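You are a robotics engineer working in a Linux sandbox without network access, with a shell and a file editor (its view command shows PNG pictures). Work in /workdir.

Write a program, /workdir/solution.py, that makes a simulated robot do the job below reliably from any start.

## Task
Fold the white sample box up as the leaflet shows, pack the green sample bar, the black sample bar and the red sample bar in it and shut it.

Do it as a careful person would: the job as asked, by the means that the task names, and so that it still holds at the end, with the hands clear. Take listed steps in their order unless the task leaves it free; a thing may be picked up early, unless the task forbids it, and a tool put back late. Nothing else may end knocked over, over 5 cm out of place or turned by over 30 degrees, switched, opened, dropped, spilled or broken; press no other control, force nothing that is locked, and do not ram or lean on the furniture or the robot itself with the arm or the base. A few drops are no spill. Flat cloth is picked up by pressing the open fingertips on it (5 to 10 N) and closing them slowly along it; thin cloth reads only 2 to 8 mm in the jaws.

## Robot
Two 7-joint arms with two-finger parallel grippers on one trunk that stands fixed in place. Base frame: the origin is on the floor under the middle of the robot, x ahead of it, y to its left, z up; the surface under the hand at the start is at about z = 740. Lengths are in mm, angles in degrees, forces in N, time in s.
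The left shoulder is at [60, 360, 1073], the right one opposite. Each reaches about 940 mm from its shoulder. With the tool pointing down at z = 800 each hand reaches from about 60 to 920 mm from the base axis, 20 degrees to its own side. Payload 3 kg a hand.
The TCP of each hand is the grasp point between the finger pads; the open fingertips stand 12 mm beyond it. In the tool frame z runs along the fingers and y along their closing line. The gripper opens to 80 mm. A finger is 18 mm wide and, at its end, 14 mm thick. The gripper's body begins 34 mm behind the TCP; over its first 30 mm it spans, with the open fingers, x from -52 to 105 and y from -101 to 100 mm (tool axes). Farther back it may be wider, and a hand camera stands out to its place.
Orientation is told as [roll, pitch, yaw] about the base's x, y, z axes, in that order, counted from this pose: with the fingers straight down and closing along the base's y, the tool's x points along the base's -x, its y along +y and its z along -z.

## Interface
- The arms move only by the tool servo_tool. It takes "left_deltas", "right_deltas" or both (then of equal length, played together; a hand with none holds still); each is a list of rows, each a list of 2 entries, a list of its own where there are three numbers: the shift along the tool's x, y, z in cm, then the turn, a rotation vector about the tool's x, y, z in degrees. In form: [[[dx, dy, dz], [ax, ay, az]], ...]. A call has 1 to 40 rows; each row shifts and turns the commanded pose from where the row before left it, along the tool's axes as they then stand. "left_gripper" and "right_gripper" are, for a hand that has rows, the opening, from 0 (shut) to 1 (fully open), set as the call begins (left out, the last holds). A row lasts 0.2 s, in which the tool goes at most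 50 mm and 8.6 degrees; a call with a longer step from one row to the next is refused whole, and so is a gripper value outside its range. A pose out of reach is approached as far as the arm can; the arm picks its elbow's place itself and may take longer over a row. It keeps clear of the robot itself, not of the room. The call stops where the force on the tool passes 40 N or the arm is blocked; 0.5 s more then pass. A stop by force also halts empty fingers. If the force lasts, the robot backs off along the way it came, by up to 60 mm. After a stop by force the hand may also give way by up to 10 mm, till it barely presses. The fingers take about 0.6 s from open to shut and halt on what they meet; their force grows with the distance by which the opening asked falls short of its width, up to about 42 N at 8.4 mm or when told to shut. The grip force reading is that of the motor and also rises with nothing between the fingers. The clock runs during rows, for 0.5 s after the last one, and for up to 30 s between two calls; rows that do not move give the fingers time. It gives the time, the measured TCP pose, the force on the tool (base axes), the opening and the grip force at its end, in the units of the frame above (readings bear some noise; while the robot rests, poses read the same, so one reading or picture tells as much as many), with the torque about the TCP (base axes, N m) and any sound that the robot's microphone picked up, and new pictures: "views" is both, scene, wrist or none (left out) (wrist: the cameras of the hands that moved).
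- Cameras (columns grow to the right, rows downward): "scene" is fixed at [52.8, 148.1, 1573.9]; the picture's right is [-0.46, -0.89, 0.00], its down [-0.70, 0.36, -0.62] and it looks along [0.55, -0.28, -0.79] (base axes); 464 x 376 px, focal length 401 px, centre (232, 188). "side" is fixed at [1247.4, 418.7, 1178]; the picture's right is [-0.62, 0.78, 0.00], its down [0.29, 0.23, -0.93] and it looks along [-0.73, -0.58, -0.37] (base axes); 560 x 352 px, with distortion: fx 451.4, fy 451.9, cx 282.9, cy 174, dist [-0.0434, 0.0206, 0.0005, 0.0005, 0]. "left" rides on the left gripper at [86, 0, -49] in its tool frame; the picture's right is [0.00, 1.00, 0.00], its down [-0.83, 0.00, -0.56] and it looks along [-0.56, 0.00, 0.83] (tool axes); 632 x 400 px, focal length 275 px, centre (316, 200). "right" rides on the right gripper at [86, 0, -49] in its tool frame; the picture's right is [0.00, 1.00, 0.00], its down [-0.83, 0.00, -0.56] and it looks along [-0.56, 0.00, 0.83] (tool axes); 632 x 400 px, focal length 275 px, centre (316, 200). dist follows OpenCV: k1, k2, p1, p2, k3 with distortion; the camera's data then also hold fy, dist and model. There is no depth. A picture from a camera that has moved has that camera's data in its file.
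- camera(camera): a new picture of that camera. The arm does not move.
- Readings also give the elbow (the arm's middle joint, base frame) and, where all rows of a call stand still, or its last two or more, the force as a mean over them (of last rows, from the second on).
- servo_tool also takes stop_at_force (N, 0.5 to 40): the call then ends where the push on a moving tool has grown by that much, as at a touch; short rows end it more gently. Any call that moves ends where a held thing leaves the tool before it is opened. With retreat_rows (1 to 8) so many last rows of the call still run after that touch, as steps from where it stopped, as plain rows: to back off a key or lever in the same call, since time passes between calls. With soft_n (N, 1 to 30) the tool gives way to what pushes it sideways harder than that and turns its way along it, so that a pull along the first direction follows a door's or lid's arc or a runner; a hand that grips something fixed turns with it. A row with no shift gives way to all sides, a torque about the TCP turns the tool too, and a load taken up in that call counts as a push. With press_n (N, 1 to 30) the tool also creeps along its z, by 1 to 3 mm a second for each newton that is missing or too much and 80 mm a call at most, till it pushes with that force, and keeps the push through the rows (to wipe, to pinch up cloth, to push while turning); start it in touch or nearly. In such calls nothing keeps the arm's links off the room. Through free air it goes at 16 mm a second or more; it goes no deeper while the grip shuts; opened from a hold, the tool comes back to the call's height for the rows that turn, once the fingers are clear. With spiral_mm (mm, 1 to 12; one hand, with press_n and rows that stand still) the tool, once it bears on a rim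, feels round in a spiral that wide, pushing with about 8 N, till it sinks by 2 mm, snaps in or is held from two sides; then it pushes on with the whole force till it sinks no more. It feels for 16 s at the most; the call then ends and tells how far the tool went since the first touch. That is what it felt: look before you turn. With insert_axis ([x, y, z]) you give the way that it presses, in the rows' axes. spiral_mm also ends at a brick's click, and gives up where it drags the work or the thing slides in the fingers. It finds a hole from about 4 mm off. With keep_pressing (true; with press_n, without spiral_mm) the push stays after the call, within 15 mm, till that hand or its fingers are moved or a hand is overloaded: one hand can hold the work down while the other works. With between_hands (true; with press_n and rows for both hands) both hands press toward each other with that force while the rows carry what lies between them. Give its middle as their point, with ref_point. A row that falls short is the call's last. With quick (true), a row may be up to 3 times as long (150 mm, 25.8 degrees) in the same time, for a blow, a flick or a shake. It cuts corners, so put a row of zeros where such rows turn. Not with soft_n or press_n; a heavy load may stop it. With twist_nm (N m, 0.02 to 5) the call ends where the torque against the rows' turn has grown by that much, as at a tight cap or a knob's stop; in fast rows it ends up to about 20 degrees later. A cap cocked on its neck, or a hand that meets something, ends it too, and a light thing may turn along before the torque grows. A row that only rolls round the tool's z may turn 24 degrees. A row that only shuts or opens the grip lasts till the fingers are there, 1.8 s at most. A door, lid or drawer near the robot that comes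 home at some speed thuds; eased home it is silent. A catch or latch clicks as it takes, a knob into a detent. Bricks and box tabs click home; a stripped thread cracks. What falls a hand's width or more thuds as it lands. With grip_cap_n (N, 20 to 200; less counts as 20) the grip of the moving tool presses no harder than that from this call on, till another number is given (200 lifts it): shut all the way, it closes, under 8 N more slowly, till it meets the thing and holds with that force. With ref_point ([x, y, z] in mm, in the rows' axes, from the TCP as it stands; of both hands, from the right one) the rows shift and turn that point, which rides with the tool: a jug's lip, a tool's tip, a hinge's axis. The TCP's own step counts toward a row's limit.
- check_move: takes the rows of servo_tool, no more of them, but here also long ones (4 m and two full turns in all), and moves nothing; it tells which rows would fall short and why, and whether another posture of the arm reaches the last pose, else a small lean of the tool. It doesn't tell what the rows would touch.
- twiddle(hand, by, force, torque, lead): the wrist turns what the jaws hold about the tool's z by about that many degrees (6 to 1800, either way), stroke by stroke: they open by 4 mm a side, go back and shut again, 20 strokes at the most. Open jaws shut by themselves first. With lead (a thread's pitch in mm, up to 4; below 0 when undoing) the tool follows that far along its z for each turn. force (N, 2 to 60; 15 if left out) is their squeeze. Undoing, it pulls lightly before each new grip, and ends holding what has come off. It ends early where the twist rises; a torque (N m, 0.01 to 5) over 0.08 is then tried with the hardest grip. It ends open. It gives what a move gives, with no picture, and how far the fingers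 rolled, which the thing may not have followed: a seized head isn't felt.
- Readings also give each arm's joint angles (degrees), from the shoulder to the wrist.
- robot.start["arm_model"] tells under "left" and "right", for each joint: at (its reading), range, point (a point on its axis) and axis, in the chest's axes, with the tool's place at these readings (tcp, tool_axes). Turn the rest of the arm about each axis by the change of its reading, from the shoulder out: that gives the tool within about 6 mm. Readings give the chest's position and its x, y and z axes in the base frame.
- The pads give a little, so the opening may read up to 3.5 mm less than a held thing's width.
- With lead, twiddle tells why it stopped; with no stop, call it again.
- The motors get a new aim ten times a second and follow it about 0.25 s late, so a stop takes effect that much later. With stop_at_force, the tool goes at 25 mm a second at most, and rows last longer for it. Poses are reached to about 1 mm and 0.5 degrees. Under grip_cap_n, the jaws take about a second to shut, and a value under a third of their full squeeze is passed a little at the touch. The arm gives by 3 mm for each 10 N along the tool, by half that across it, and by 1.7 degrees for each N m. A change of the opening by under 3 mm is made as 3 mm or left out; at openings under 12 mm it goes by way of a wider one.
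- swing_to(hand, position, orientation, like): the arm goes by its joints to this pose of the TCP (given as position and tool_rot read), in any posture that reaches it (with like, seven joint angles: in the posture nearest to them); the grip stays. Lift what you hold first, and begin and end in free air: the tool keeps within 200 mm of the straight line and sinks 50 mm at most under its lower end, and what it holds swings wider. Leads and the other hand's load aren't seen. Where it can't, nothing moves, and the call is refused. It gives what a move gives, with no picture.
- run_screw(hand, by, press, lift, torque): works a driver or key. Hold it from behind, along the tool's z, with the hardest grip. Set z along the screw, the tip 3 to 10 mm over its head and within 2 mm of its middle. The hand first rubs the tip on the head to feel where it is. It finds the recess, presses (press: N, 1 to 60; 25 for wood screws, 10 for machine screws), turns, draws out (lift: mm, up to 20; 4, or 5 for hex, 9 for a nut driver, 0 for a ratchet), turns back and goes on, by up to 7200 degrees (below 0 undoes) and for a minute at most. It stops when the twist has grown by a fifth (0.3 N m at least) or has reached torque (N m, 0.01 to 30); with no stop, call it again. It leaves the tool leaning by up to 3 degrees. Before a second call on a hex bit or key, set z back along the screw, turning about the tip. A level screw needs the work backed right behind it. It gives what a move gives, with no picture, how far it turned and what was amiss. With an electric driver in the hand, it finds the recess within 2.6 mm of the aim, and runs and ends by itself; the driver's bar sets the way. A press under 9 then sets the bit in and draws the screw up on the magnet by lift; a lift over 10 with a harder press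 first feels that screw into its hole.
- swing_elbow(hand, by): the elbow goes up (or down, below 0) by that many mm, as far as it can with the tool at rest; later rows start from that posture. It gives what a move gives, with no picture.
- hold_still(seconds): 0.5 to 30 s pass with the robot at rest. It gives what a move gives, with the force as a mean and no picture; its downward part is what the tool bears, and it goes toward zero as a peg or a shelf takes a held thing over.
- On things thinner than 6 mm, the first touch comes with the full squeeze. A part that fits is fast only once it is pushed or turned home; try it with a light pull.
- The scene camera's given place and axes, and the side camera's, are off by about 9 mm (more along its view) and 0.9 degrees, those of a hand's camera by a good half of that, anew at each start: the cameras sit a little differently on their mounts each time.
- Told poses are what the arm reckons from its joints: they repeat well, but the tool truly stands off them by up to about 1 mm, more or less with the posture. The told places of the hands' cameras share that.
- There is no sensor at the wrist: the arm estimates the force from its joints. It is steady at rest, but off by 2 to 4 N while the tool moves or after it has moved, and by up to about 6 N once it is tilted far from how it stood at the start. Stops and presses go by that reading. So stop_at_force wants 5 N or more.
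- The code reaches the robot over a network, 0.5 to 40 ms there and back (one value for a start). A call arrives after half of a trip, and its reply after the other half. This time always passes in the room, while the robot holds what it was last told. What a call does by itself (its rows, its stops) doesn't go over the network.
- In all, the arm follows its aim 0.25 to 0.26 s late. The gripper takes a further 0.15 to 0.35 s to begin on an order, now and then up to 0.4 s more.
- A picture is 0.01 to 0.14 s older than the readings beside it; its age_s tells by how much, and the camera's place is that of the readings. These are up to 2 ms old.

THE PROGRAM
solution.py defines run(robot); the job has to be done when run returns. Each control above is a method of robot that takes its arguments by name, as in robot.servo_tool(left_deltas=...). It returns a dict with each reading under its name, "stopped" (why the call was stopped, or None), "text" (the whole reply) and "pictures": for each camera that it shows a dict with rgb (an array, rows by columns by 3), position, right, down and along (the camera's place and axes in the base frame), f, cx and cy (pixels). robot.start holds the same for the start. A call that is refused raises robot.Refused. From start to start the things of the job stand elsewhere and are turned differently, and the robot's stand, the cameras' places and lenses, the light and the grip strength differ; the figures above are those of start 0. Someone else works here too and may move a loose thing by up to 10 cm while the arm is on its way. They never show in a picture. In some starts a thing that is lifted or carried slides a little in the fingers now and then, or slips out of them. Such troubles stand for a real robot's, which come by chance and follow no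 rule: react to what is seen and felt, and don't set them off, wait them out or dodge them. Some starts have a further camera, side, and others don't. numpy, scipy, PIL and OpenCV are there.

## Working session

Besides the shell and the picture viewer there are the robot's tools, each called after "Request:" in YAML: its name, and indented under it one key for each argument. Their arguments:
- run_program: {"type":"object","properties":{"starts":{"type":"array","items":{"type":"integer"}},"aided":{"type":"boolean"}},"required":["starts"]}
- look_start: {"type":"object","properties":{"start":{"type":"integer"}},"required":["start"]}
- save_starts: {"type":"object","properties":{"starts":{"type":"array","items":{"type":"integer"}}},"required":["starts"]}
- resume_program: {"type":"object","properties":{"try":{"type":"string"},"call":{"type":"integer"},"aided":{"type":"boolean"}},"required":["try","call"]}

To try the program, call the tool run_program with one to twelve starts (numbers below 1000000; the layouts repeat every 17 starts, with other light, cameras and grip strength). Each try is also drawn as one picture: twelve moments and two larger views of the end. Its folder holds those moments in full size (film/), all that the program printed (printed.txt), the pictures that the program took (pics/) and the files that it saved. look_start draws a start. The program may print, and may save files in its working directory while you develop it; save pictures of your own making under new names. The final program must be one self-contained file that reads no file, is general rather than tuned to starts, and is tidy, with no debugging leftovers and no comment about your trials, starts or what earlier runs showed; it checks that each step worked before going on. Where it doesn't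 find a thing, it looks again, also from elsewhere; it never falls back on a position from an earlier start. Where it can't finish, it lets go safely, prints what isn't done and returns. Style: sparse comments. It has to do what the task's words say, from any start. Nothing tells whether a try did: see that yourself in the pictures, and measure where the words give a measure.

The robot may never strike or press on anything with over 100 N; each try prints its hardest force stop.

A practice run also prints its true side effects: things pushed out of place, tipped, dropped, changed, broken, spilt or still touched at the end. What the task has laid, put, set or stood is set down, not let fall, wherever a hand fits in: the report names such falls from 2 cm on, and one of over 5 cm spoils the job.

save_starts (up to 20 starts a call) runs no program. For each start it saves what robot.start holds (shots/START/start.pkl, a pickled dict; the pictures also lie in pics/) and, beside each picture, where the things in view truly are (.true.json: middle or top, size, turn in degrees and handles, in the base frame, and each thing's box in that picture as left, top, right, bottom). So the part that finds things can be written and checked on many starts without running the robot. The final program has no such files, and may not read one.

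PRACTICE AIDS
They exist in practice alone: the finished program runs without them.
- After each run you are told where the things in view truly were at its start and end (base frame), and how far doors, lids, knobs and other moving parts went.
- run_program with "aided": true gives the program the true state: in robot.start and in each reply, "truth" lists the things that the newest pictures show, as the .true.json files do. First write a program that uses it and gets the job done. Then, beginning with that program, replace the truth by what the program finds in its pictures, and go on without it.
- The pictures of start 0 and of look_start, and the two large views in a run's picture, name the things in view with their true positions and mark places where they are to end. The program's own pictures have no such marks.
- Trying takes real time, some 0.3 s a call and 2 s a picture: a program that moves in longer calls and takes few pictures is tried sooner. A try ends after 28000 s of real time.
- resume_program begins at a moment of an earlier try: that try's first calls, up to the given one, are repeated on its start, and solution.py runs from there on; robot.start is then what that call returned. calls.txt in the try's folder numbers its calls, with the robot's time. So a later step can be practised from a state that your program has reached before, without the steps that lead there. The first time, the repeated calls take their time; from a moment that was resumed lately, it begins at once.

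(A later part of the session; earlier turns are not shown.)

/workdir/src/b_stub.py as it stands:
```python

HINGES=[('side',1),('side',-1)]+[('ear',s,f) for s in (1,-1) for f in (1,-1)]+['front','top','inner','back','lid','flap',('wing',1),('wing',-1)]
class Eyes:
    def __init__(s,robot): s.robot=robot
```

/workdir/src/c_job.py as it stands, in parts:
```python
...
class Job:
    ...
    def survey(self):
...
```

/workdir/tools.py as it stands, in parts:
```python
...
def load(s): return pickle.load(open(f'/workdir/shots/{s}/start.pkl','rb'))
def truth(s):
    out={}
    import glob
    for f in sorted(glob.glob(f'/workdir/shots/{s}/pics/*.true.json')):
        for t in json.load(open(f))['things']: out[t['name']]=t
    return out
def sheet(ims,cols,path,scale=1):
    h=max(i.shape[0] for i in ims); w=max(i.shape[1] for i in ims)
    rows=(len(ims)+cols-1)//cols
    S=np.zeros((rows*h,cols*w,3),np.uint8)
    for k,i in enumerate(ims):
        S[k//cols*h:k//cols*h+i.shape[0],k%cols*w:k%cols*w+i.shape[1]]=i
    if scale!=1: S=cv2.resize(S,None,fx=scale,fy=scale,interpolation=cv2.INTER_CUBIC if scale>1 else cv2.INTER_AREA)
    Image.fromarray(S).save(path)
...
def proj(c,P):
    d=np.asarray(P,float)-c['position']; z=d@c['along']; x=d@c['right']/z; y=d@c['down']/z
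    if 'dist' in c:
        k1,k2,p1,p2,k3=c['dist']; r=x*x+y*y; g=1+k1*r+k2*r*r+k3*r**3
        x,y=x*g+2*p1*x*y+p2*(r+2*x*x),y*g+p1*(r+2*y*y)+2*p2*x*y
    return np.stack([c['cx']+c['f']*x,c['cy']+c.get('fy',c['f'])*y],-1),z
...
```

Request:
run_program:
  starts: [1,12,7,9,3,15]
  aided: true

```text
start 1: the program ran to its end; ended at 21 s after 17 calls; force stops 0; side effects: none; picture: runs/038_start1/film.png
truly, at the start (base frame, mm): white sample box middle [611.0, -184.0, 741.0], turned 89.0 degrees; green sample bar middle [806.0, -3.0, 749.0], turned 75.0 degrees; white sample box inside top [609.0, -184.0, 743.0], turned 89.0 degrees; black sample bar middle [852.0, -123.0, 749.0], turned -3.0 degrees; red sample bar middle [846.0, -342.0, 749.0], turned 179.0 degrees; sample box leaflet middle [564.0, -428.0, 873.0], turned 173.0 degrees; white sample box left back ear middle [511.0, -300.0, 741.0], turned to 0.0 degrees (shut 90.0, open 0.0); white sample box left lid wing middle [415.0, -288.0, 741.0], turned to 0.0 degrees (shut 90.0, open 0.0); white sample box right side middle [613.0, -66.0, 741.0], turned to 0.0 degrees (shut 90.0, open 0.0); white sample box right back ear middle [516.0, -64.0, 741.0], turned to 0.0 degrees (shut 90.0, open 0.0); white sample box left side middle [609.0, -302.0, 741.0], turned to 0.0 degrees (shut 90.0, open 0.0); white sample box right front ear middle [714.0, -68.0, 741.0], turned to -0.0 degrees (shut 90.0, open 0.0); white sample box back wall middle [513.0, -182.0, 741.0], turned to -0.0 degrees (shut 90.0, open 0.0); white sample box lid middle [420.0, -180.0, 741.0], turned to 0.0 degrees (shut 90.0, open 0.0); white sample box right lid wing middle [419.0, -72.0, 741.0], turned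 to 0.0 degrees (shut 90.0, open 0.0); white sample box lid flap middle [331.0, -178.0, 741.0], turned to 0.0 degrees (shut 90.0, open 0.0)
truly, at the end (base frame, mm): white sample box middle [611.0, -184.0, 741.0], turned 89.0 degrees; green sample bar middle [806.0, -3.0, 749.0], turned 75.0 degrees; white sample box inside top [609.0, -184.0, 743.0], turned 89.0 degrees; black sample bar middle [852.0, -123.0, 749.0], turned -3.0 degrees; red sample bar middle [846.0, -342.0, 749.0], turned 179.0 degrees; sample box leaflet middle [564.0, -428.0, 873.0], turned 173.0 degrees; white sample box left side middle [609.0, -302.0, 741.0], turned to 0.0 degrees (shut 90.0, open 0.0); white sample box left front ear middle [709.0, -304.0, 741.0], turned to -0.0 degrees (shut 90.0, open 0.0); white sample box front wall middle [709.0, -186.0, 741.0], turned to -0.0 degrees (shut 90.0, open 0.0); white sample box left back ear middle [511.0, -300.0, 741.0], turned to 0.0 degrees (shut 90.0, open 0.0); white sample box wall top middle [734.0, -186.0, 741.0], turned to -0.0 degrees (shut 90.0, open 0.0); white sample box inner wall middle [759.0, -187.0, 741.0], turned to 0.0 degrees (shut 90.0, open 0.0); white sample box back wall middle [513.0, -182.0, 741.0], turned to -0.0 degrees (shut 90.0, open 0.0); white sample box right side middle [613.0, -66.0, 741.0], turned to 0.0 degrees (shut 90.0, open 0.0); white sample box right front ear middle [714.0, -68.0, 741.0], turned to -0.0 degrees (shut 90.0, open 0.0); white sample box right back ear middle [516.0, -64.0, 741.0], turned to 0.0 degrees (shut 90.0, open 0.0)
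truly, parts that move: white sample box left back ear turns from 90 (shut) to 0 (open) degrees: 0 at the start, 0 to 0 on the way, 0 at the end; white sample box left lid wing turns from 90 (shut) to 0 (open) degrees: 0 at the start, 0 to 0 on the way, 0 at the end; white sample box right side turns from 90 (shut) to 0 (open) degrees: 0 at the start, 0 to 0 on the way, 0 at the end; white sample box right back ear turns from 90 (shut) to 0 (open) degrees: 0 at the start, 0 to 0 on the way, 0 at the end; white sample box left side turns from 90 (shut) to 0 (open) degrees: 0 at the start, 0 to 0 on the way, 0 at the end; white sample box right front ear turns from 90 (shut) to 0 (open) degrees: -0 at the start, -0 to -0 on the way, -0 at the end; white sample box back wall turns from 90 (shut) to 0 (open) degrees: -0 at the start, -0 to -0 on the way, -0 at the end; white sample box lid turns from 90 (shut) to 0 (open) degrees: 0 at the start, 0 to 0 on the way, 0 at the end
21

start 12: the program ran to its end; ended at 19 s after 16 calls; force stops 0; side effects: none; picture: runs/038_start12/film.png
truly, at the start (base frame, mm): white sample box middle [559.0, -104.0, 741.0], turned 89.0 degrees; green sample bar middle [775.0, -4.0, 749.0], turned 137.0 degrees; white sample box inside top [557.0, -104.0, 743.0], turned 89.0 degrees; black sample bar middle [821.0, -178.0, 749.0], turned -106.0 degrees; red sample bar middle [827.0, -312.0, 749.0], turned 0.0 degrees; sample box leaflet middle [519.0, -410.0, 873.0], turned 178.0 degrees; white sample box left back ear middle [459.0, -220.0, 741.0], turned to 0.0 degrees (shut 90.0, open 0.0); white sample box left side middle [557.0, -222.0, 741.0], turned to 0.0 degrees (shut 90.0, open 0.0); white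 sample box left lid wing middle [363.0, -209.0, 741.0], turned to 0.0 degrees (shut 90.0, open 0.0); white sample box left front ear middle [657.0, -224.0, 741.0], turned to -0.0 degrees (shut 90.0, open 0.0); white sample box right side middle [561.0, 14.0, 741.0], turned to 0.0 degrees (shut 90.0, open 0.0); white sample box back wall middle [460.0, -102.0, 741.0], turned to -0.0 degrees (shut 90.0, open 0.0); white sample box right back ear middle [463.0, 15.0, 741.0], turned to 0.0 degrees (shut 90.0, open 0.0); white sample box right front ear middle [661.0, 12.0, 741.0], turned to -0.0 degrees (shut 90.0, open 0.0); white sample box lid middle [367.0, -101.0, 741.0], turned to 0.0 degrees (shut 90.0, open 0.0); white sample box front wall middle [657.0, -106.0, 741.0], turned to -0.0 degrees (shut 90.0, open 0.0)
truly, at the end (base frame, mm): white sample box middle [559.0, -104.0, 741.0], turned 89.0 degrees; green sample bar middle [775.0, -4.0, 749.0], turned 137.0 degrees; white sample box inside top [557.0, -104.0, 743.0], turned 89.0 degrees; black sample bar middle [821.0, -178.0, 749.0], turned -106.0 degrees; red sample bar middle [827.0, -312.0, 749.0], turned 0.0 degrees; sample box leaflet middle [519.0, -410.0, 873.0], turned 178.0 degrees; white sample box left front ear middle [657.0, -224.0, 741.0], turned to -0.0 degrees (shut 90.0, open 0.0); white sample box right front ear middle [661.0, 12.0, 741.0], turned to -0.0 degrees (shut 90.0, open 0.0); white sample box left side middle [557.0, -222.0, 741.0], turned to 0.0 degrees (shut 90.0, open 0.0); white sample box right side middle [561.0, 14.0, 741.0], turned to 0.0 degrees (shut 90.0, open 0.0); white sample box front wall middle [657.0, -106.0, 741.0], turned to -0.0 degrees (shut 90.0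, open 0.0); white sample box wall top middle [682.0, -106.0, 741.0], turned to -0.0 degrees (shut 90.0, open 0.0); white sample box left back ear middle [459.0, -220.0, 741.0], turned to 0.0 degrees (shut 90.0, open 0.0); white sample box inner wall middle [706.0, -107.0, 741.0], turned to 0.0 degrees (shut 90.0, open 0.0); white sample box right back ear middle [463.0, 15.0, 741.0], turned to 0.0 degrees (shut 90.0, open 0.0)
truly, parts that move: white sample box left back ear turns from 90 (shut) to 0 (open) degrees: 0 at the start, 0 to 0 on the way, 0 at the end; white sample box left side turns from 90 (shut) to 0 (open) degrees: 0 at the start, 0 to 0 on the way, 0 at the end; white sample box left lid wing turns from 90 (shut) to 0 (open) degrees: 0 at the start, 0 to 0 on the way, 0 at the end; white sample box left front ear turns from 90 (shut) to 0 (open) degrees: -0 at the start, -0 to -0 on the way, -0 at the end; white sample box right side turns from 90 (shut) to 0 (open) degrees: 0 at the start, 0 to 0 on the way, 0 at the end; white sample box back wall turns from 90 (shut) to 0 (open) degrees: -0 at the start, -0 to -0 on the way, -0 at the end; white sample box right back ear turns from 90 (shut) to 0 (open) degrees: 0 at the start, 0 to 0 on the way, 0 at the end; white sample box right front ear turns from 90 (shut) to 0 (open) degrees: -0 at the start, -0 to -0 on the way, -0 at the end
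19

start 7: the program ran to its end; ended at 24 s after 20 calls; force stops 0; side effects: none; picture: runs/038_start7/film.png
truly, at the start (base frame, mm): white sample box middle [616.0, -84.0, 742.0], turned 77.0 degrees; green sample bar middle [857.0, 57.0, 749.0], turned 177.0 degrees; white sample box inside top [615.0, -84.0, 743.0], turned 77.0 degrees; black sample bar middle [883.0, -52.0, 749.0], turned 169.0 degrees; red sample bar middle [895.0, -209.0, 749.0], turned -14.0 degrees; white sample box left lid wing middle [403.0, -147.0, 742.0], turned to 0.0 degrees (shut 90.0, open 0.0); white sample box left back ear middle [495.0, -178.0, 741.0], turned to 0.0 degrees (shut 90.0, open 0.0); sample box leaflet middle [622.0, -346.0, 873.0], turned -173.0 degrees; white sample box left side middle [590.0, -199.0, 742.0], turned to 0.0 degrees (shut 90.0, open 0.0); white sample box lid middle [430.0, -42.0, 742.0], turned to 0.0 degrees (shut 90.0, open 0.0); white sample box back wall middle [520.0, -63.0, 741.0], turned to 0.0 degrees (shut 90.0, open 0.0); white sample box lid flap middle [343.0, -23.0, 742.0], turned to 0.0 degrees (shut 90.0, open 0.0); white sample box left front ear middle [688.0, -221.0, 742.0], turned to -0.0 degrees (shut 90.0, open 0.0); white sample box right back ear middle [547.0, 52.0, 741.0], turned to 0.0 degrees (shut 90.0, open 0.0); white sample box right side middle [642.0, 31.0, 742.0], turned to 0.0 degrees (shut 90.0, open 0.0); white sample box right lid wing middle [451.0, 64.0, 742.0], turned to 0.0 degrees (shut 90.0, open 0.0)
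truly, at the end (base frame, mm): white sample box middle [616.0, -84.0, 742.0], turned 77.0 degrees; green sample bar middle [857.0, 57.0, 749.0], turned 177.0 degrees; white sample box inside top [615.0, -84.0, 743.0], turned 77.0 degrees; black sample bar middle [883.0, -52.0, 749.0], turned 169.0 degrees; red sample bar middle [895.0, -209.0, 749.0], turned -14.0 degrees; sample box leaflet middle [622.0, -346.0, 873.0], turned -173.0 degrees; white sample box right side middle [642.0, 31.0, 742.0], turned to 0.0 degrees (shut 90.0, open 0.0); white sample box left front ear middle [688.0, -221.0, 742.0], turned to -0.0 degrees (shut 90.0, open 0.0); white sample box left side middle [590.0, -199.0, 742.0], turned to 0.0 degrees (shut 90.0, open 0.0); white sample box right back ear middle [547.0, 52.0, 741.0], turned to 0.0 degrees (shut 90.0, open 0.0); white sample box right front ear middle [740.0, 9.0, 742.0], turned to -0.0 degrees (shut 90.0, open 0.0); white sample box left back ear middle [495.0, -178.0, 741.0], turned to 0.0 degrees (shut 90.0, open 0.0); white sample box right lid wing middle [451.0, 64.0, 742.0], turned to 0.0 degrees (shut 90.0, open 0.0); white sample box front wall middle [712.0, -106.0, 742.0], turned to -0.0 degrees (shut 90.0, open 0.0); white sample box wall top middle [736.0, -111.0, 742.0], turned to 0.0 degrees (shut 90.0, open 0.0); white sample box back wall middle [520.0, -63.0, 741.0], turned to 0.0 degrees (shut 90.0, open 0.0)
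truly, parts that move: white sample box left lid wing turns from 90 (shut) to 0 (open) degrees: 0 at the start, 0 to 0 on the way, 0 at the end; white sample box left back ear turns from 90 (shut) to 0 (open) degrees: 0 at the start, 0 to 0 on the way, 0 at the end; white sample box left side turns from 90 (shut) to 0 (open) degrees: 0 at the start, 0 to 0 on the way, 0 at the end; white sample box lid turns from 90 (shut) to 0 (open) degrees: 0 at the start, 0 to 0 on the way, 0 at the end; white sample box back wall turns from 90 (shut) to 0 (open) degrees: 0 at the start, 0 to 0 on the way, 0 at the end; white sample box lid flap turns from 90 (shut) to 0 (open) degrees: 0 at the start, 0 to 0 on the way, 0 at the end; white sample box left front ear turns from 90 (shut) to 0 (open) degrees: -0 at the start, -0 to -0 on the way, -0 at the end; white sample box right back ear turns from 90 (shut) to 0 (open) degrees: 0 at the start, 0 to 0 on the way, 0 at the end
24

start 9: the program ran to its end; ended at 19 s after 16 calls; force stops 0; side effects: none; picture: runs/038_start9/film.png
truly, at the start (base frame, mm): white sample box middle [578.0, -132.0, 741.0], turned 101.0 degrees; green sample bar middle [801.0, 40.0, 749.0], turned 77.0 degrees; white sample box inside top [576.0, -132.0, 743.0], turned 101.0 degrees; black sample bar middle [830.0, -33.0, 749.0], turned 86.0 degrees; red sample bar middle [820.0, -295.0, 749.0], turned 172.0 degrees; sample box leaflet middle [544.0, -394.0, 873.0], turned -172.0 degrees; white sample box left side middle [602.0, -248.0, 741.0], turned to 0.0 degrees (shut 90.0, open 0.0); white sample box left back ear middle [506.0, -267.0, 741.0], turned to 0.0 degrees (shut 90.0, open 0.0); white sample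 box left front ear middle [700.0, -228.0, 741.0], turned to -0.0 degrees (shut 90.0, open 0.0); white sample box left lid wing middle [409.0, -277.0, 741.0], turned to 0.0 degrees (shut 90.0, open 0.0); white sample box back wall middle [482.0, -151.0, 741.0], turned to -0.0 degrees (shut 90.0, open 0.0); white sample box front wall middle [674.0, -113.0, 741.0], turned to -0.0 degrees (shut 90.0, open 0.0); white sample box wall top middle [699.0, -108.0, 741.0], turned to -0.0 degrees (shut 90.0, open 0.0); white sample box right side middle [555.0, -16.0, 741.0], turned to 0.0 degrees (shut 90.0, open 0.0); white sample box lid middle [391.0, -170.0, 741.0], turned to 0.0 degrees (shut 90.0, open 0.0); white sample box right back ear middle [459.0, -36.0, 741.0], turned to 0.0 degrees (shut 90.0, open 0.0)
truly, at the end (base frame, mm): white sample box middle [578.0, -132.0, 741.0], turned 101.0 degrees; green sample bar middle [801.0, 40.0, 749.0], turned 77.0 degrees; white sample box inside top [576.0, -132.0, 743.0], turned 101.0 degrees; black sample bar middle [830.0, -33.0, 749.0], turned 86.0 degrees; red sample bar middle [820.0, -295.0, 749.0], turned 172.0 degrees; sample box leaflet middle [544.0, -394.0, 873.0], turned -172.0 degrees; white sample box left side middle [602.0, -248.0, 741.0], turned to 0.0 degrees (shut 90.0, open 0.0); white sample box left front ear middle [700.0, -228.0, 741.0], turned to -0.0 degrees (shut 90.0, open 0.0); white sample box right front ear middle [653.0, 3.0, 741.0], turned to -0.0 degrees (shut 90.0, open 0.0); white sample box left back ear middle [506.0, -267.0, 741.0], turned to 0.0 degrees (shut 90.0, open 0.0); white sample box right side middle [555.0, -16.0, 741.0], turned to 0.0 degrees (shut 90.0, open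 0.0); white sample box front wall middle [674.0, -113.0, 741.0], turned to -0.0 degrees (shut 90.0, open 0.0); white sample box wall top middle [699.0, -108.0, 741.0], turned to -0.0 degrees (shut 90.0, open 0.0); white sample box inner wall middle [723.0, -103.0, 741.0], turned to 0.0 degrees (shut 90.0, open 0.0); white sample box back wall middle [482.0, -151.0, 741.0], turned to -0.0 degrees (shut 90.0, open 0.0)
truly, parts that move: white sample box left side turns from 90 (shut) to 0 (open) degrees: 0 at the start, 0 to 0 on the way, 0 at the end; white sample box left back ear turns from 90 (shut) to 0 (open) degrees: 0 at the start, 0 to 0 on the way, 0 at the end; white sample box left front ear turns from 90 (shut) to 0 (open) degrees: -0 at the start, -0 to -0 on the way, -0 at the end; white sample box left lid wing turns from 90 (shut) to 0 (open) degrees: 0 at the start, 0 to 0 on the way, 0 at the end; white sample box back wall turns from 90 (shut) to 0 (open) degrees: -0 at the start, -0 to -0 on the way, -0 at the end; white sample box front wall turns from 90 (shut) to 0 (open) degrees: -0 at the start, -0 to -0 on the way, -0 at the end; white sample box wall top turns from 90 (shut) to 0 (open) degrees: -0 at the start, -0 to -0 on the way, -0 at the end; white sample box right side turns from 90 (shut) to 0 (open) degrees: 0 at the start, 0 to 0 on the way, 0 at the end
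19

start 3: the program ran to its end; ended at 21 s after 16 calls; force stops 0; side effects: none; picture: runs/038_start3/film.png
truly, at the start (base frame, mm): white sample box middle [585.0, -228.0, 741.0], turned 55.0 degrees; green sample bar middle [790.0, -53.0, 749.0], turned -70.0 degrees; white sample box inside top [583.0, -227.0, 743.0], turned 55.0 degrees; black sample bar middle [812.0, -158.0, 749.0], turned 30.0 degrees; red sample bar middle [776.0, -380.0, 749.0], turned 96.0 degrees; sample box leaflet middle [499.0, -542.0, 873.0], turned 178.0 degrees; white sample box left side middle [517.0, -325.0, 741.0], turned to 0.0 degrees (shut 90.0, open 0.0); white sample box left front ear middle [599.0, -382.0, 741.0], turned to -0.0 degrees (shut 90.0, open 0.0); white sample box left back ear middle [437.0, -269.0, 741.0], turned to 0.0 degrees (shut 90.0, open 0.0); white sample box left lid wing middle [364.0, -206.0, 741.0], turned to 0.0 degrees (shut 90.0, open 0.0); white sample box right lid wing middle [487.0, -28.0, 741.0], turned to 0.0 degrees (shut 90.0, open 0.0); white sample box front wall middle [665.0, -284.0, 741.0], turned to -0.0 degrees (shut 90.0, open 0.0); white sample box back wall middle [504.0, -172.0, 741.0], turned to -0.0 degrees (shut 90.0, open 0.0); white sample box wall top middle [686.0, -299.0, 741.0], turned to -0.0 degrees (shut 90.0, open 0.0); white sample box inner wall middle [706.0, -312.0, 741.0], turned to 0.0 degrees (shut 90.0, open 0.0); white sample box right back ear middle [572.0, -76.0, 741.0], turned to 0.0 degrees (shut 90.0, open 0.0)
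truly, at the end (base frame, mm): white sample box middle [585.0, -228.0, 741.0], turned 55.0 degrees; green sample bar middle [790.0, -53.0, 749.0], turned -70.0 degrees; white sample box inside top [583.0, -227.0, 743.0], turned 55.0 degrees; black sample bar middle [812.0, -158.0, 749.0], turned 30.0 degrees; red sample bar middle [776.0, -380.0, 749.0], turned 96.0 degrees; white sample box front wall middle [665.0, -284.0, 741.0], turned to -0.0 degrees (shut 90.0, open 0.0); white sample box wall top middle [686.0, -299.0, 741.0], turned to -0.0 degrees (shut 90.0, open 0.0); white sample box inner wall middle [706.0, -312.0, 741.0], turned to 0.0 degrees (shut 90.0, open 0.0); white sample box left front ear middle [599.0, -382.0, 741.0], turned to -0.0 degrees (shut 90.0, open 0.0); white sample box left side middle [517.0, -325.0, 741.0], turned to 0.0 degrees (shut 90.0, open 0.0); white sample box right front ear middle [734.0, -189.0, 741.0], turned to -0.0 degrees (shut 90.0, open 0.0); sample box leaflet middle [499.0, -542.0, 873.0], turned 178.0 degrees; white sample box right side middle [652.0, -131.0, 741.0], turned to 0.0 degrees (shut 90.0, open 0.0); white sample box back wall middle [504.0, -172.0, 741.0], turned to -0.0 degrees (shut 90.0, open 0.0); white sample box right back ear middle [572.0, -76.0, 741.0], turned to 0.0 degrees (shut 90.0, open 0.0); white sample box left back ear middle [437.0, -269.0, 741.0], turned to 0.0 degrees (shut 90.0, open 0.0)
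truly, parts that move: white sample box left side turns from 90 (shut) to 0 (open) degrees: 0 at the start, 0 to 0 on the way, 0 at the end; white sample box left front ear turns from 90 (shut) to 0 (open) degrees: -0 at the start, -0 to -0 on the way, -0 at the end; white sample box left back ear turns from 90 (shut) to 0 (open) degrees: 0 at the start, 0 to 0 on the way, 0 at the end; white sample box left lid wing turns from 90 (shut) to 0 (open) degrees: 0 at the start, 0 to 0 on the way, 0 at the end; white sample box right lid wing turns from 90 (shut) to 0 (open) degrees: 0 at the start, 0 to 0 on the way, 0 at the end; white sample box front wall turns from 90 (shut) to 0 (open) degrees: -0 at the start, -0 to -0 on the way, -0 at the end; white sample box back wall turns from 90 (shut) to 0 (open) degrees: -0 at the start, -0 to -0 on the way, -0 at the end; white sample box wall top turns from 90 (shut) to 0 (open) degrees: -0 at the start, -0 to -0 on the way, -0 at the end
21

start 15: the program ran to its end; ended at 19 s after 16 calls; force stops 0; side effects: none; picture: runs/038_start15/film.png
truly, at the start (base frame, mm): white sample box middle [530.0, -104.0, 741.0], turned 55.0 degrees; green sample bar middle [810.0, 39.0, 749.0], turned 118.0 degrees; white sample box inside top [529.0, -103.0, 743.0], turned 55.0 degrees; black sample bar middle [827.0, -74.0, 749.0], turned 168.0 degrees; red sample bar middle [796.0, -228.0, 749.0], turned -15.0 degrees; white sample box left side middle [462.0, -201.0, 741.0], turned to 0.0 degrees (shut 90.0, open 0.0); white sample box left front ear middle [544.0, -258.0, 741.0], turned to -0.0 degrees (shut 90.0, open 0.0); sample box leaflet middle [639.0, -397.0, 873.0], turned 180.0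 degrees; white sample box right back ear middle [519.0, 48.0, 741.0], turned to 0.0 degrees (shut 90.0, open 0.0); white sample box left back ear middle [383.0, -144.0, 741.0], turned to 0.0 degrees (shut 90.0, open 0.0); white sample box right lid wing middle [434.0, 96.0, 741.0], turned to 0.0 degrees (shut 90.0, open 0.0); white sample box right side middle [598.0, -8.0, 741.0], turned to 0.0 degrees (shut 90.0, open 0.0); white sample box front wall middle [611.0, -161.0, 741.0], turned to -0.0 degrees (shut 90.0, open 0.0); white sample box wall top middle [631.0, -175.0, 741.0], turned to -0.0 degrees (shut 90.0, open 0.0); white sample box inner wall middle [651.0, -189.0, 741.0], turned to 0.0 degrees (shut 90.0, open 0.0); white sample box back wall middle [450.0, -47.0, 741.0], turned to -0.0 degrees (shut 90.0, open 0.0)
truly, at the end (base frame, mm): white sample box middle [530.0, -104.0, 741.0], turned 55.0 degrees; green sample bar middle [810.0, 39.0, 749.0], turned 118.0 degrees; white sample box inside top [529.0, -103.0, 743.0], turned 55.0 degrees; black sample bar middle [827.0, -74.0, 749.0], turned 168.0 degrees; red sample bar middle [796.0, -228.0, 749.0], turned -15.0 degrees; sample box leaflet middle [639.0, -397.0, 873.0], turned 180.0 degrees; white sample box left front ear middle [544.0, -258.0, 741.0], turned to -0.0 degrees (shut 90.0, open 0.0); white sample box inner wall middle [651.0, -189.0, 741.0], turned to 0.0 degrees (shut 90.0, open 0.0); white sample box wall top middle [631.0, -175.0, 741.0], turned to -0.0 degrees (shut 90.0, open 0.0); white sample box right side middle [598.0, -8.0, 741.0], turned to 0.0 degrees (shut 90.0, open 0.0); white sample box right back ear middle [519.0, 48.0, 741.0], turned to 0.0 degrees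 (shut 90.0, open 0.0); white sample box front wall middle [611.0, -161.0, 741.0], turned to -0.0 degrees (shut 90.0, open 0.0); white sample box right front ear middle [680.0, -66.0, 741.0], turned to -0.0 degrees (shut 90.0, open 0.0); white sample box left side middle [462.0, -201.0, 741.0], turned to 0.0 degrees (shut 90.0, open 0.0); white sample box right lid wing middle [434.0, 96.0, 741.0], turned to 0.0 degrees (shut 90.0, open 0.0)
truly, parts that move: white sample box left side turns from 90 (shut) to 0 (open) degrees: 0 at the start, 0 to 0 on the way, 0 at the end; white sample box left front ear turns from 90 (shut) to 0 (open) degrees: -0 at the start, -0 to -0 on the way, -0 at the end; white sample box right back ear turns from 90 (shut) to 0 (open) degrees: 0 at the start, 0 to 0 on the way, 0 at the end; white sample box left back ear turns from 90 (shut) to 0 (open) degrees: 0 at the start, 0 to 0 on the way, 0 at the end; white sample box right lid wing turns from 90 (shut) to 0 (open) degrees: 0 at the start, 0 to 0 on the way, 0 at the end; white sample box right side turns from 90 (shut) to 0 (open) degrees: 0 at the start, 0 to 0 on the way, 0 at the end; white sample box front wall turns from 90 (shut) to 0 (open) degrees: -0 at the start, -0 to -0 on the way, -0 at the end; white sample box wall top turns from 90 (shut) to 0 (open) degrees: -0 at the start, -0 to -0 on the way, -0 at the end
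19
```

```bash
cd /workdir; python -c "
from tools import *
o,T=pickle.load(open('runs/038_start7/survey.pkl','rb'))
sheet([p['rgb'] for v in (o[0],o[1],o[2],o[3]) for p in v],2,'v/a.png')
print({k:v for k,v in o[0][0].items() if k!='rgb'})
"
```

```text
{'position': array([ 519.6,  199.9, 1180.1]), 'right': array([1.0e+00, 3.6e-03, 3.0e-04]), 'down': array([ 0.0029, -0.8303,  0.5574]), 'along': array([ 0.0023, -0.5574, -0.8303]), 'f': 275.3, 'cx': 316.0, 'cy': 200.0, 'age_s': 0.035, 'hand': 1}
```

View /workdir/v/a.png

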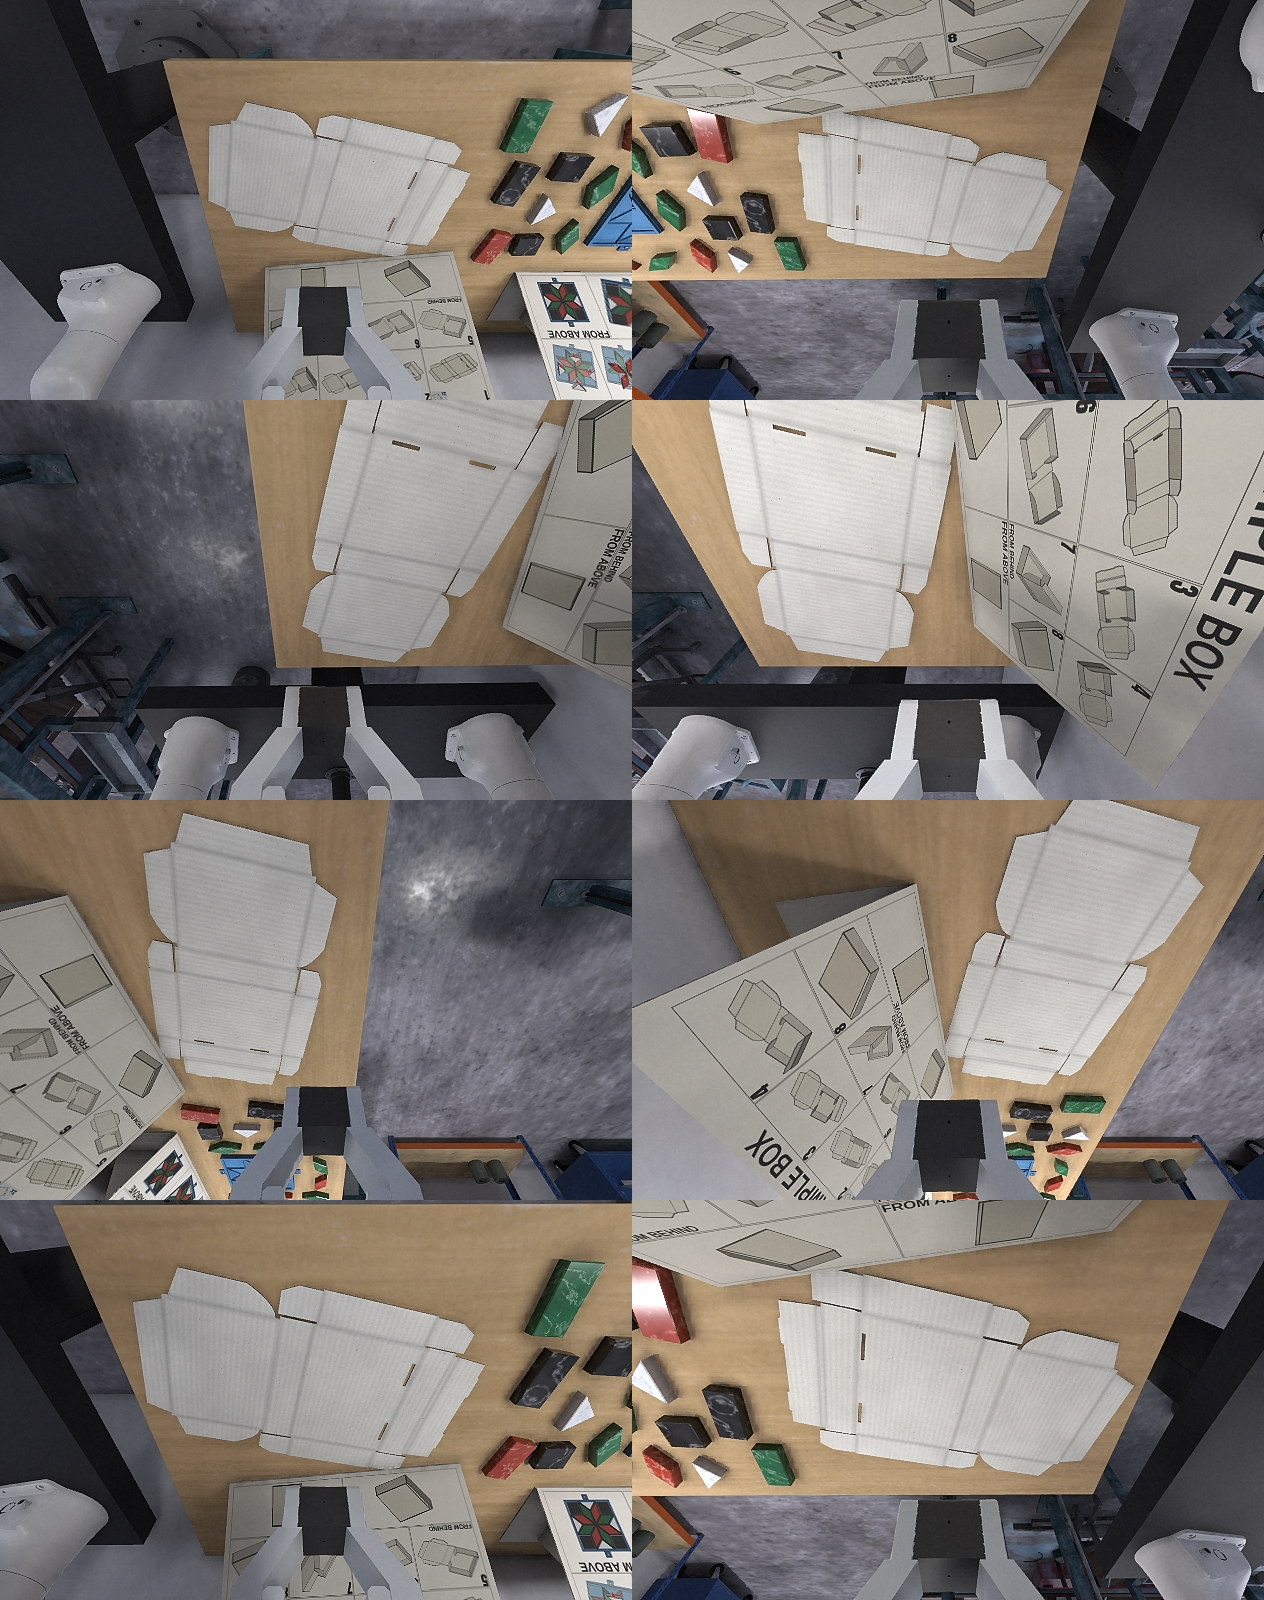

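```bash
cd /workdir && cat > t1.py <<'EOF'
from tools import *
np.set_printoptions(precision=2,suppress=True,linewidth=200)
def samp(c,P):
    q,d=proj(c,P); ok=(d>0)&(q[:,0]>2)&(q[:,0]<c['rgb'].shape[1]-3)&(q[:,1]>2)&(q[:,1]<265)
    q=q[ok].astype(int); return np.median(c['rgb'][q[:,1],q[:,0]],0) if ok.sum()>3 else None
def fr(t,P,dy=0):
    a=np.radians(t['yaw']+dy); R=np.array([[np.cos(a),-np.sin(a),0],[np.sin(a),np.cos(a),0],[0,0,1]]); return np.array(P)@R.T+[*t['centre'][:2],740]
def row(c,T):
    card=samp(c,fr(T['white sample box'],[(u,v,3) for u in range(-250,150,20) for v in (-60,0,60)],-90))
    im=c['rgb'][:265].reshape(-1,3).astype(float)+4; w=np.log(im[:,0]/im[:,2]); g=np.log(im[:,1]/im[:,2]); m=(w>.2)&(g>.4*w)&(g<.75*w)&(im[:,0]>70)
    if card is None or m.sum()<500: return None
    wood=np.median(im[m],0); card=card+4
    out=f"card {card.astype(int)} w{np.log(card[0]/card[2]):.2f} wood/card {np.log(wood/card)}"
    for k in ('green','black','red'):
        b=samp(c,fr(T[k+' sample bar'],[(u,v,18) for u in (-10,0,10) for v in range(-30,31,10)]))
        if b is not None: out+=f" {k[0]}{np.log((b+4)/card).round(1)}"
    return out
for s in (1,12,7,9,3,15):
    o,T=pickle.load(open(f'runs/038_start{s}/survey.pkl','rb'))
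    for c in o[4]: print(s,row(c,T))
for s in (0,2,4,5,6,8,10,11,13,14,16):
    for k in ('left','right'):
        r=row(load(s)['pictures'][k],truth(s))
        if r: print(s,r[:70])
EOF
python t1.py | sed 's/  */ /g; s/\[ /[/g'
```

```text
1 card [158 154 150] w0.05 wood/card [-0.16 -0.33 -0.58] g[-1.1 -0.6 -0.8] b[-1. -1.1 -1. ]
1 card [168 173 172] w-0.02 wood/card [-0.19 -0.35 -0.58] g[-1.1 -0.6 -0.9] b[-1.3 -1.3 -1.2] r[-0.2 -0.8 -0.8]
12 card [179 178 177] w0.01 wood/card [-0.16 -0.35 -0.59] g[-1.2 -0.7 -0.9] b[-1.1 -1.2 -1.1]
12 card [180 175 176] w0.02 wood/card [-0.2 -0.38 -0.65] g[-0.4 -0.2 -0.4] b[-1.3 -1.4 -1.3] r[0. -0.3 -0.3]
7 card [171 170 168] w0.02 wood/card [-0.08 -0.23 -0.48] g[-1.2 -0.6 -0.9] b[-1.2 -1.1 -1. ] r[-0.1 -0.9 -1. ]
7 card [219 215 213] w0.03 wood/card [-0.13 -0.27 -0.52] g[-1.1 -0.5 -0.8] b[-1.3 -1.3 -1.2] r[-0.1 -0.7 -0.9]
9 card [164 161 160] w0.02 wood/card [-0.17 -0.35 -0.6 ] g[-1.2 -0.6 -0.9] b[-1.3 -1.3 -1.2]
9 card [178 173 169] w0.05 wood/card [-0.19 -0.37 -0.61] g[-1. -0.5 -0.8] b[-1.3 -1.3 -1.2] r[0.1 -0.1 -0.1]
3 card [187 181 181] w0.03 wood/card [-0.1 -0.26 -0.53] g[-1. -0.5 -0.8] b[-1. -1. -1.]
3 card [212 215 224] w-0.06 wood/card [-0.13 -0.3 -0.55] g[-0.9 -0.5 -0.7] b[-1.3 -1.3 -1.2] r[-0.2 -1. -1.1]
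15 card [205 205 209] w-0.02 wood/card [-0.1 -0.26 -0.49] g[-1.1 -0.6 -0.9] b[-1.1 -1.1 -1.1] r[-0.2 -0.9 -1. ]
15 card [202 206 211] w-0.04 wood/card [-0.17 -0.32 -0.55] g[-0.8 -0.4 -0.6] b[-1.3 -1.3 -1.2] r[-0.1 -0.7 -0.8]
0 card [199 200 205] w-0.03 wood/card [-0.18 -0.34 -0.58] g[-1.3 -0.7 -0
0 card [173 176 188] w-0.08 wood/card [-0.2 -0.37 -0.6 ]
2 card [191 194 196] w-0.03 wood/card [-0.14 -0.29 -0.56]
2 card [160 163 163] w-0.02 wood/card [-0.16 -0.33 -0.56]
4 card [221 222 215] w0.03 wood/card [-0.14 -0.29 -0.54] g[-1. -0.5 -0.
4 card [202 211 212] w-0.05 wood/card [-0.25 -0.4 -0.64]
5 card [189 187 181] w0.04 wood/card [-0.14 -0.29 -0.55] g[-1.2 -0.6 -0.
5 card [165 162 160] w0.03 wood/card [-0.13 -0.29 -0.55] g[-1.2 -0.6 -0.
6 card [177 177 178] w-0.01 wood/card [-0.14 -0.29 -0.57] g[-0.8 -0.6 -0
6 card [179 177 174] w0.03 wood/card [-0.13 -0.3 -0.56]
8 card [155 161 160] w-0.03 wood/card [-0.19 -0.36 -0.62] b[-1.3 -1.3 -1
8 card [165 168 168] w-0.01 wood/card [-0.2 -0.38 -0.64] g[-1.3 -0.7 -0
10 card [184 185 184] w-0.00 wood/card [-0.2 -0.36 -0.6 ] g[-1.1 -0.7 -0
10 card [192 190 185] w0.04 wood/card [-0.18 -0.34 -0.59] g[-1.7 -1.3 -1.
11 card [213 217 211] w0.01 wood/card [-0.14 -0.3 -0.53] g[-1.1 -0.6 -0.
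11 card [227 219 205] w0.10 wood/card [-0.21 -0.37 -0.58] g[-1.2 -0.6 -0.
13 card [225 221 213] w0.05 wood/card [-0.17 -0.33 -0.57] g[-1.1 -0.6 -0.
13 card [131 131 129] w0.02 wood/card [-0.16 -0.33 -0.58]
14 card [190 193 196] w-0.03 wood/card [-0.15 -0.31 -0.58] g[-1.2 -0.6 -0
14 card [177 179 183] w-0.03 wood/card [-0.19 -0.36 -0.61] g[-1.1 -0.6 -0
16 card [166 161 157] w0.06 wood/card [-0.16 -0.33 -0.58]
16 card [185 182 177] w0.04 wood/card [-0.18 -0.35 -0.59] b[-1.3 -1.4 -1.
```

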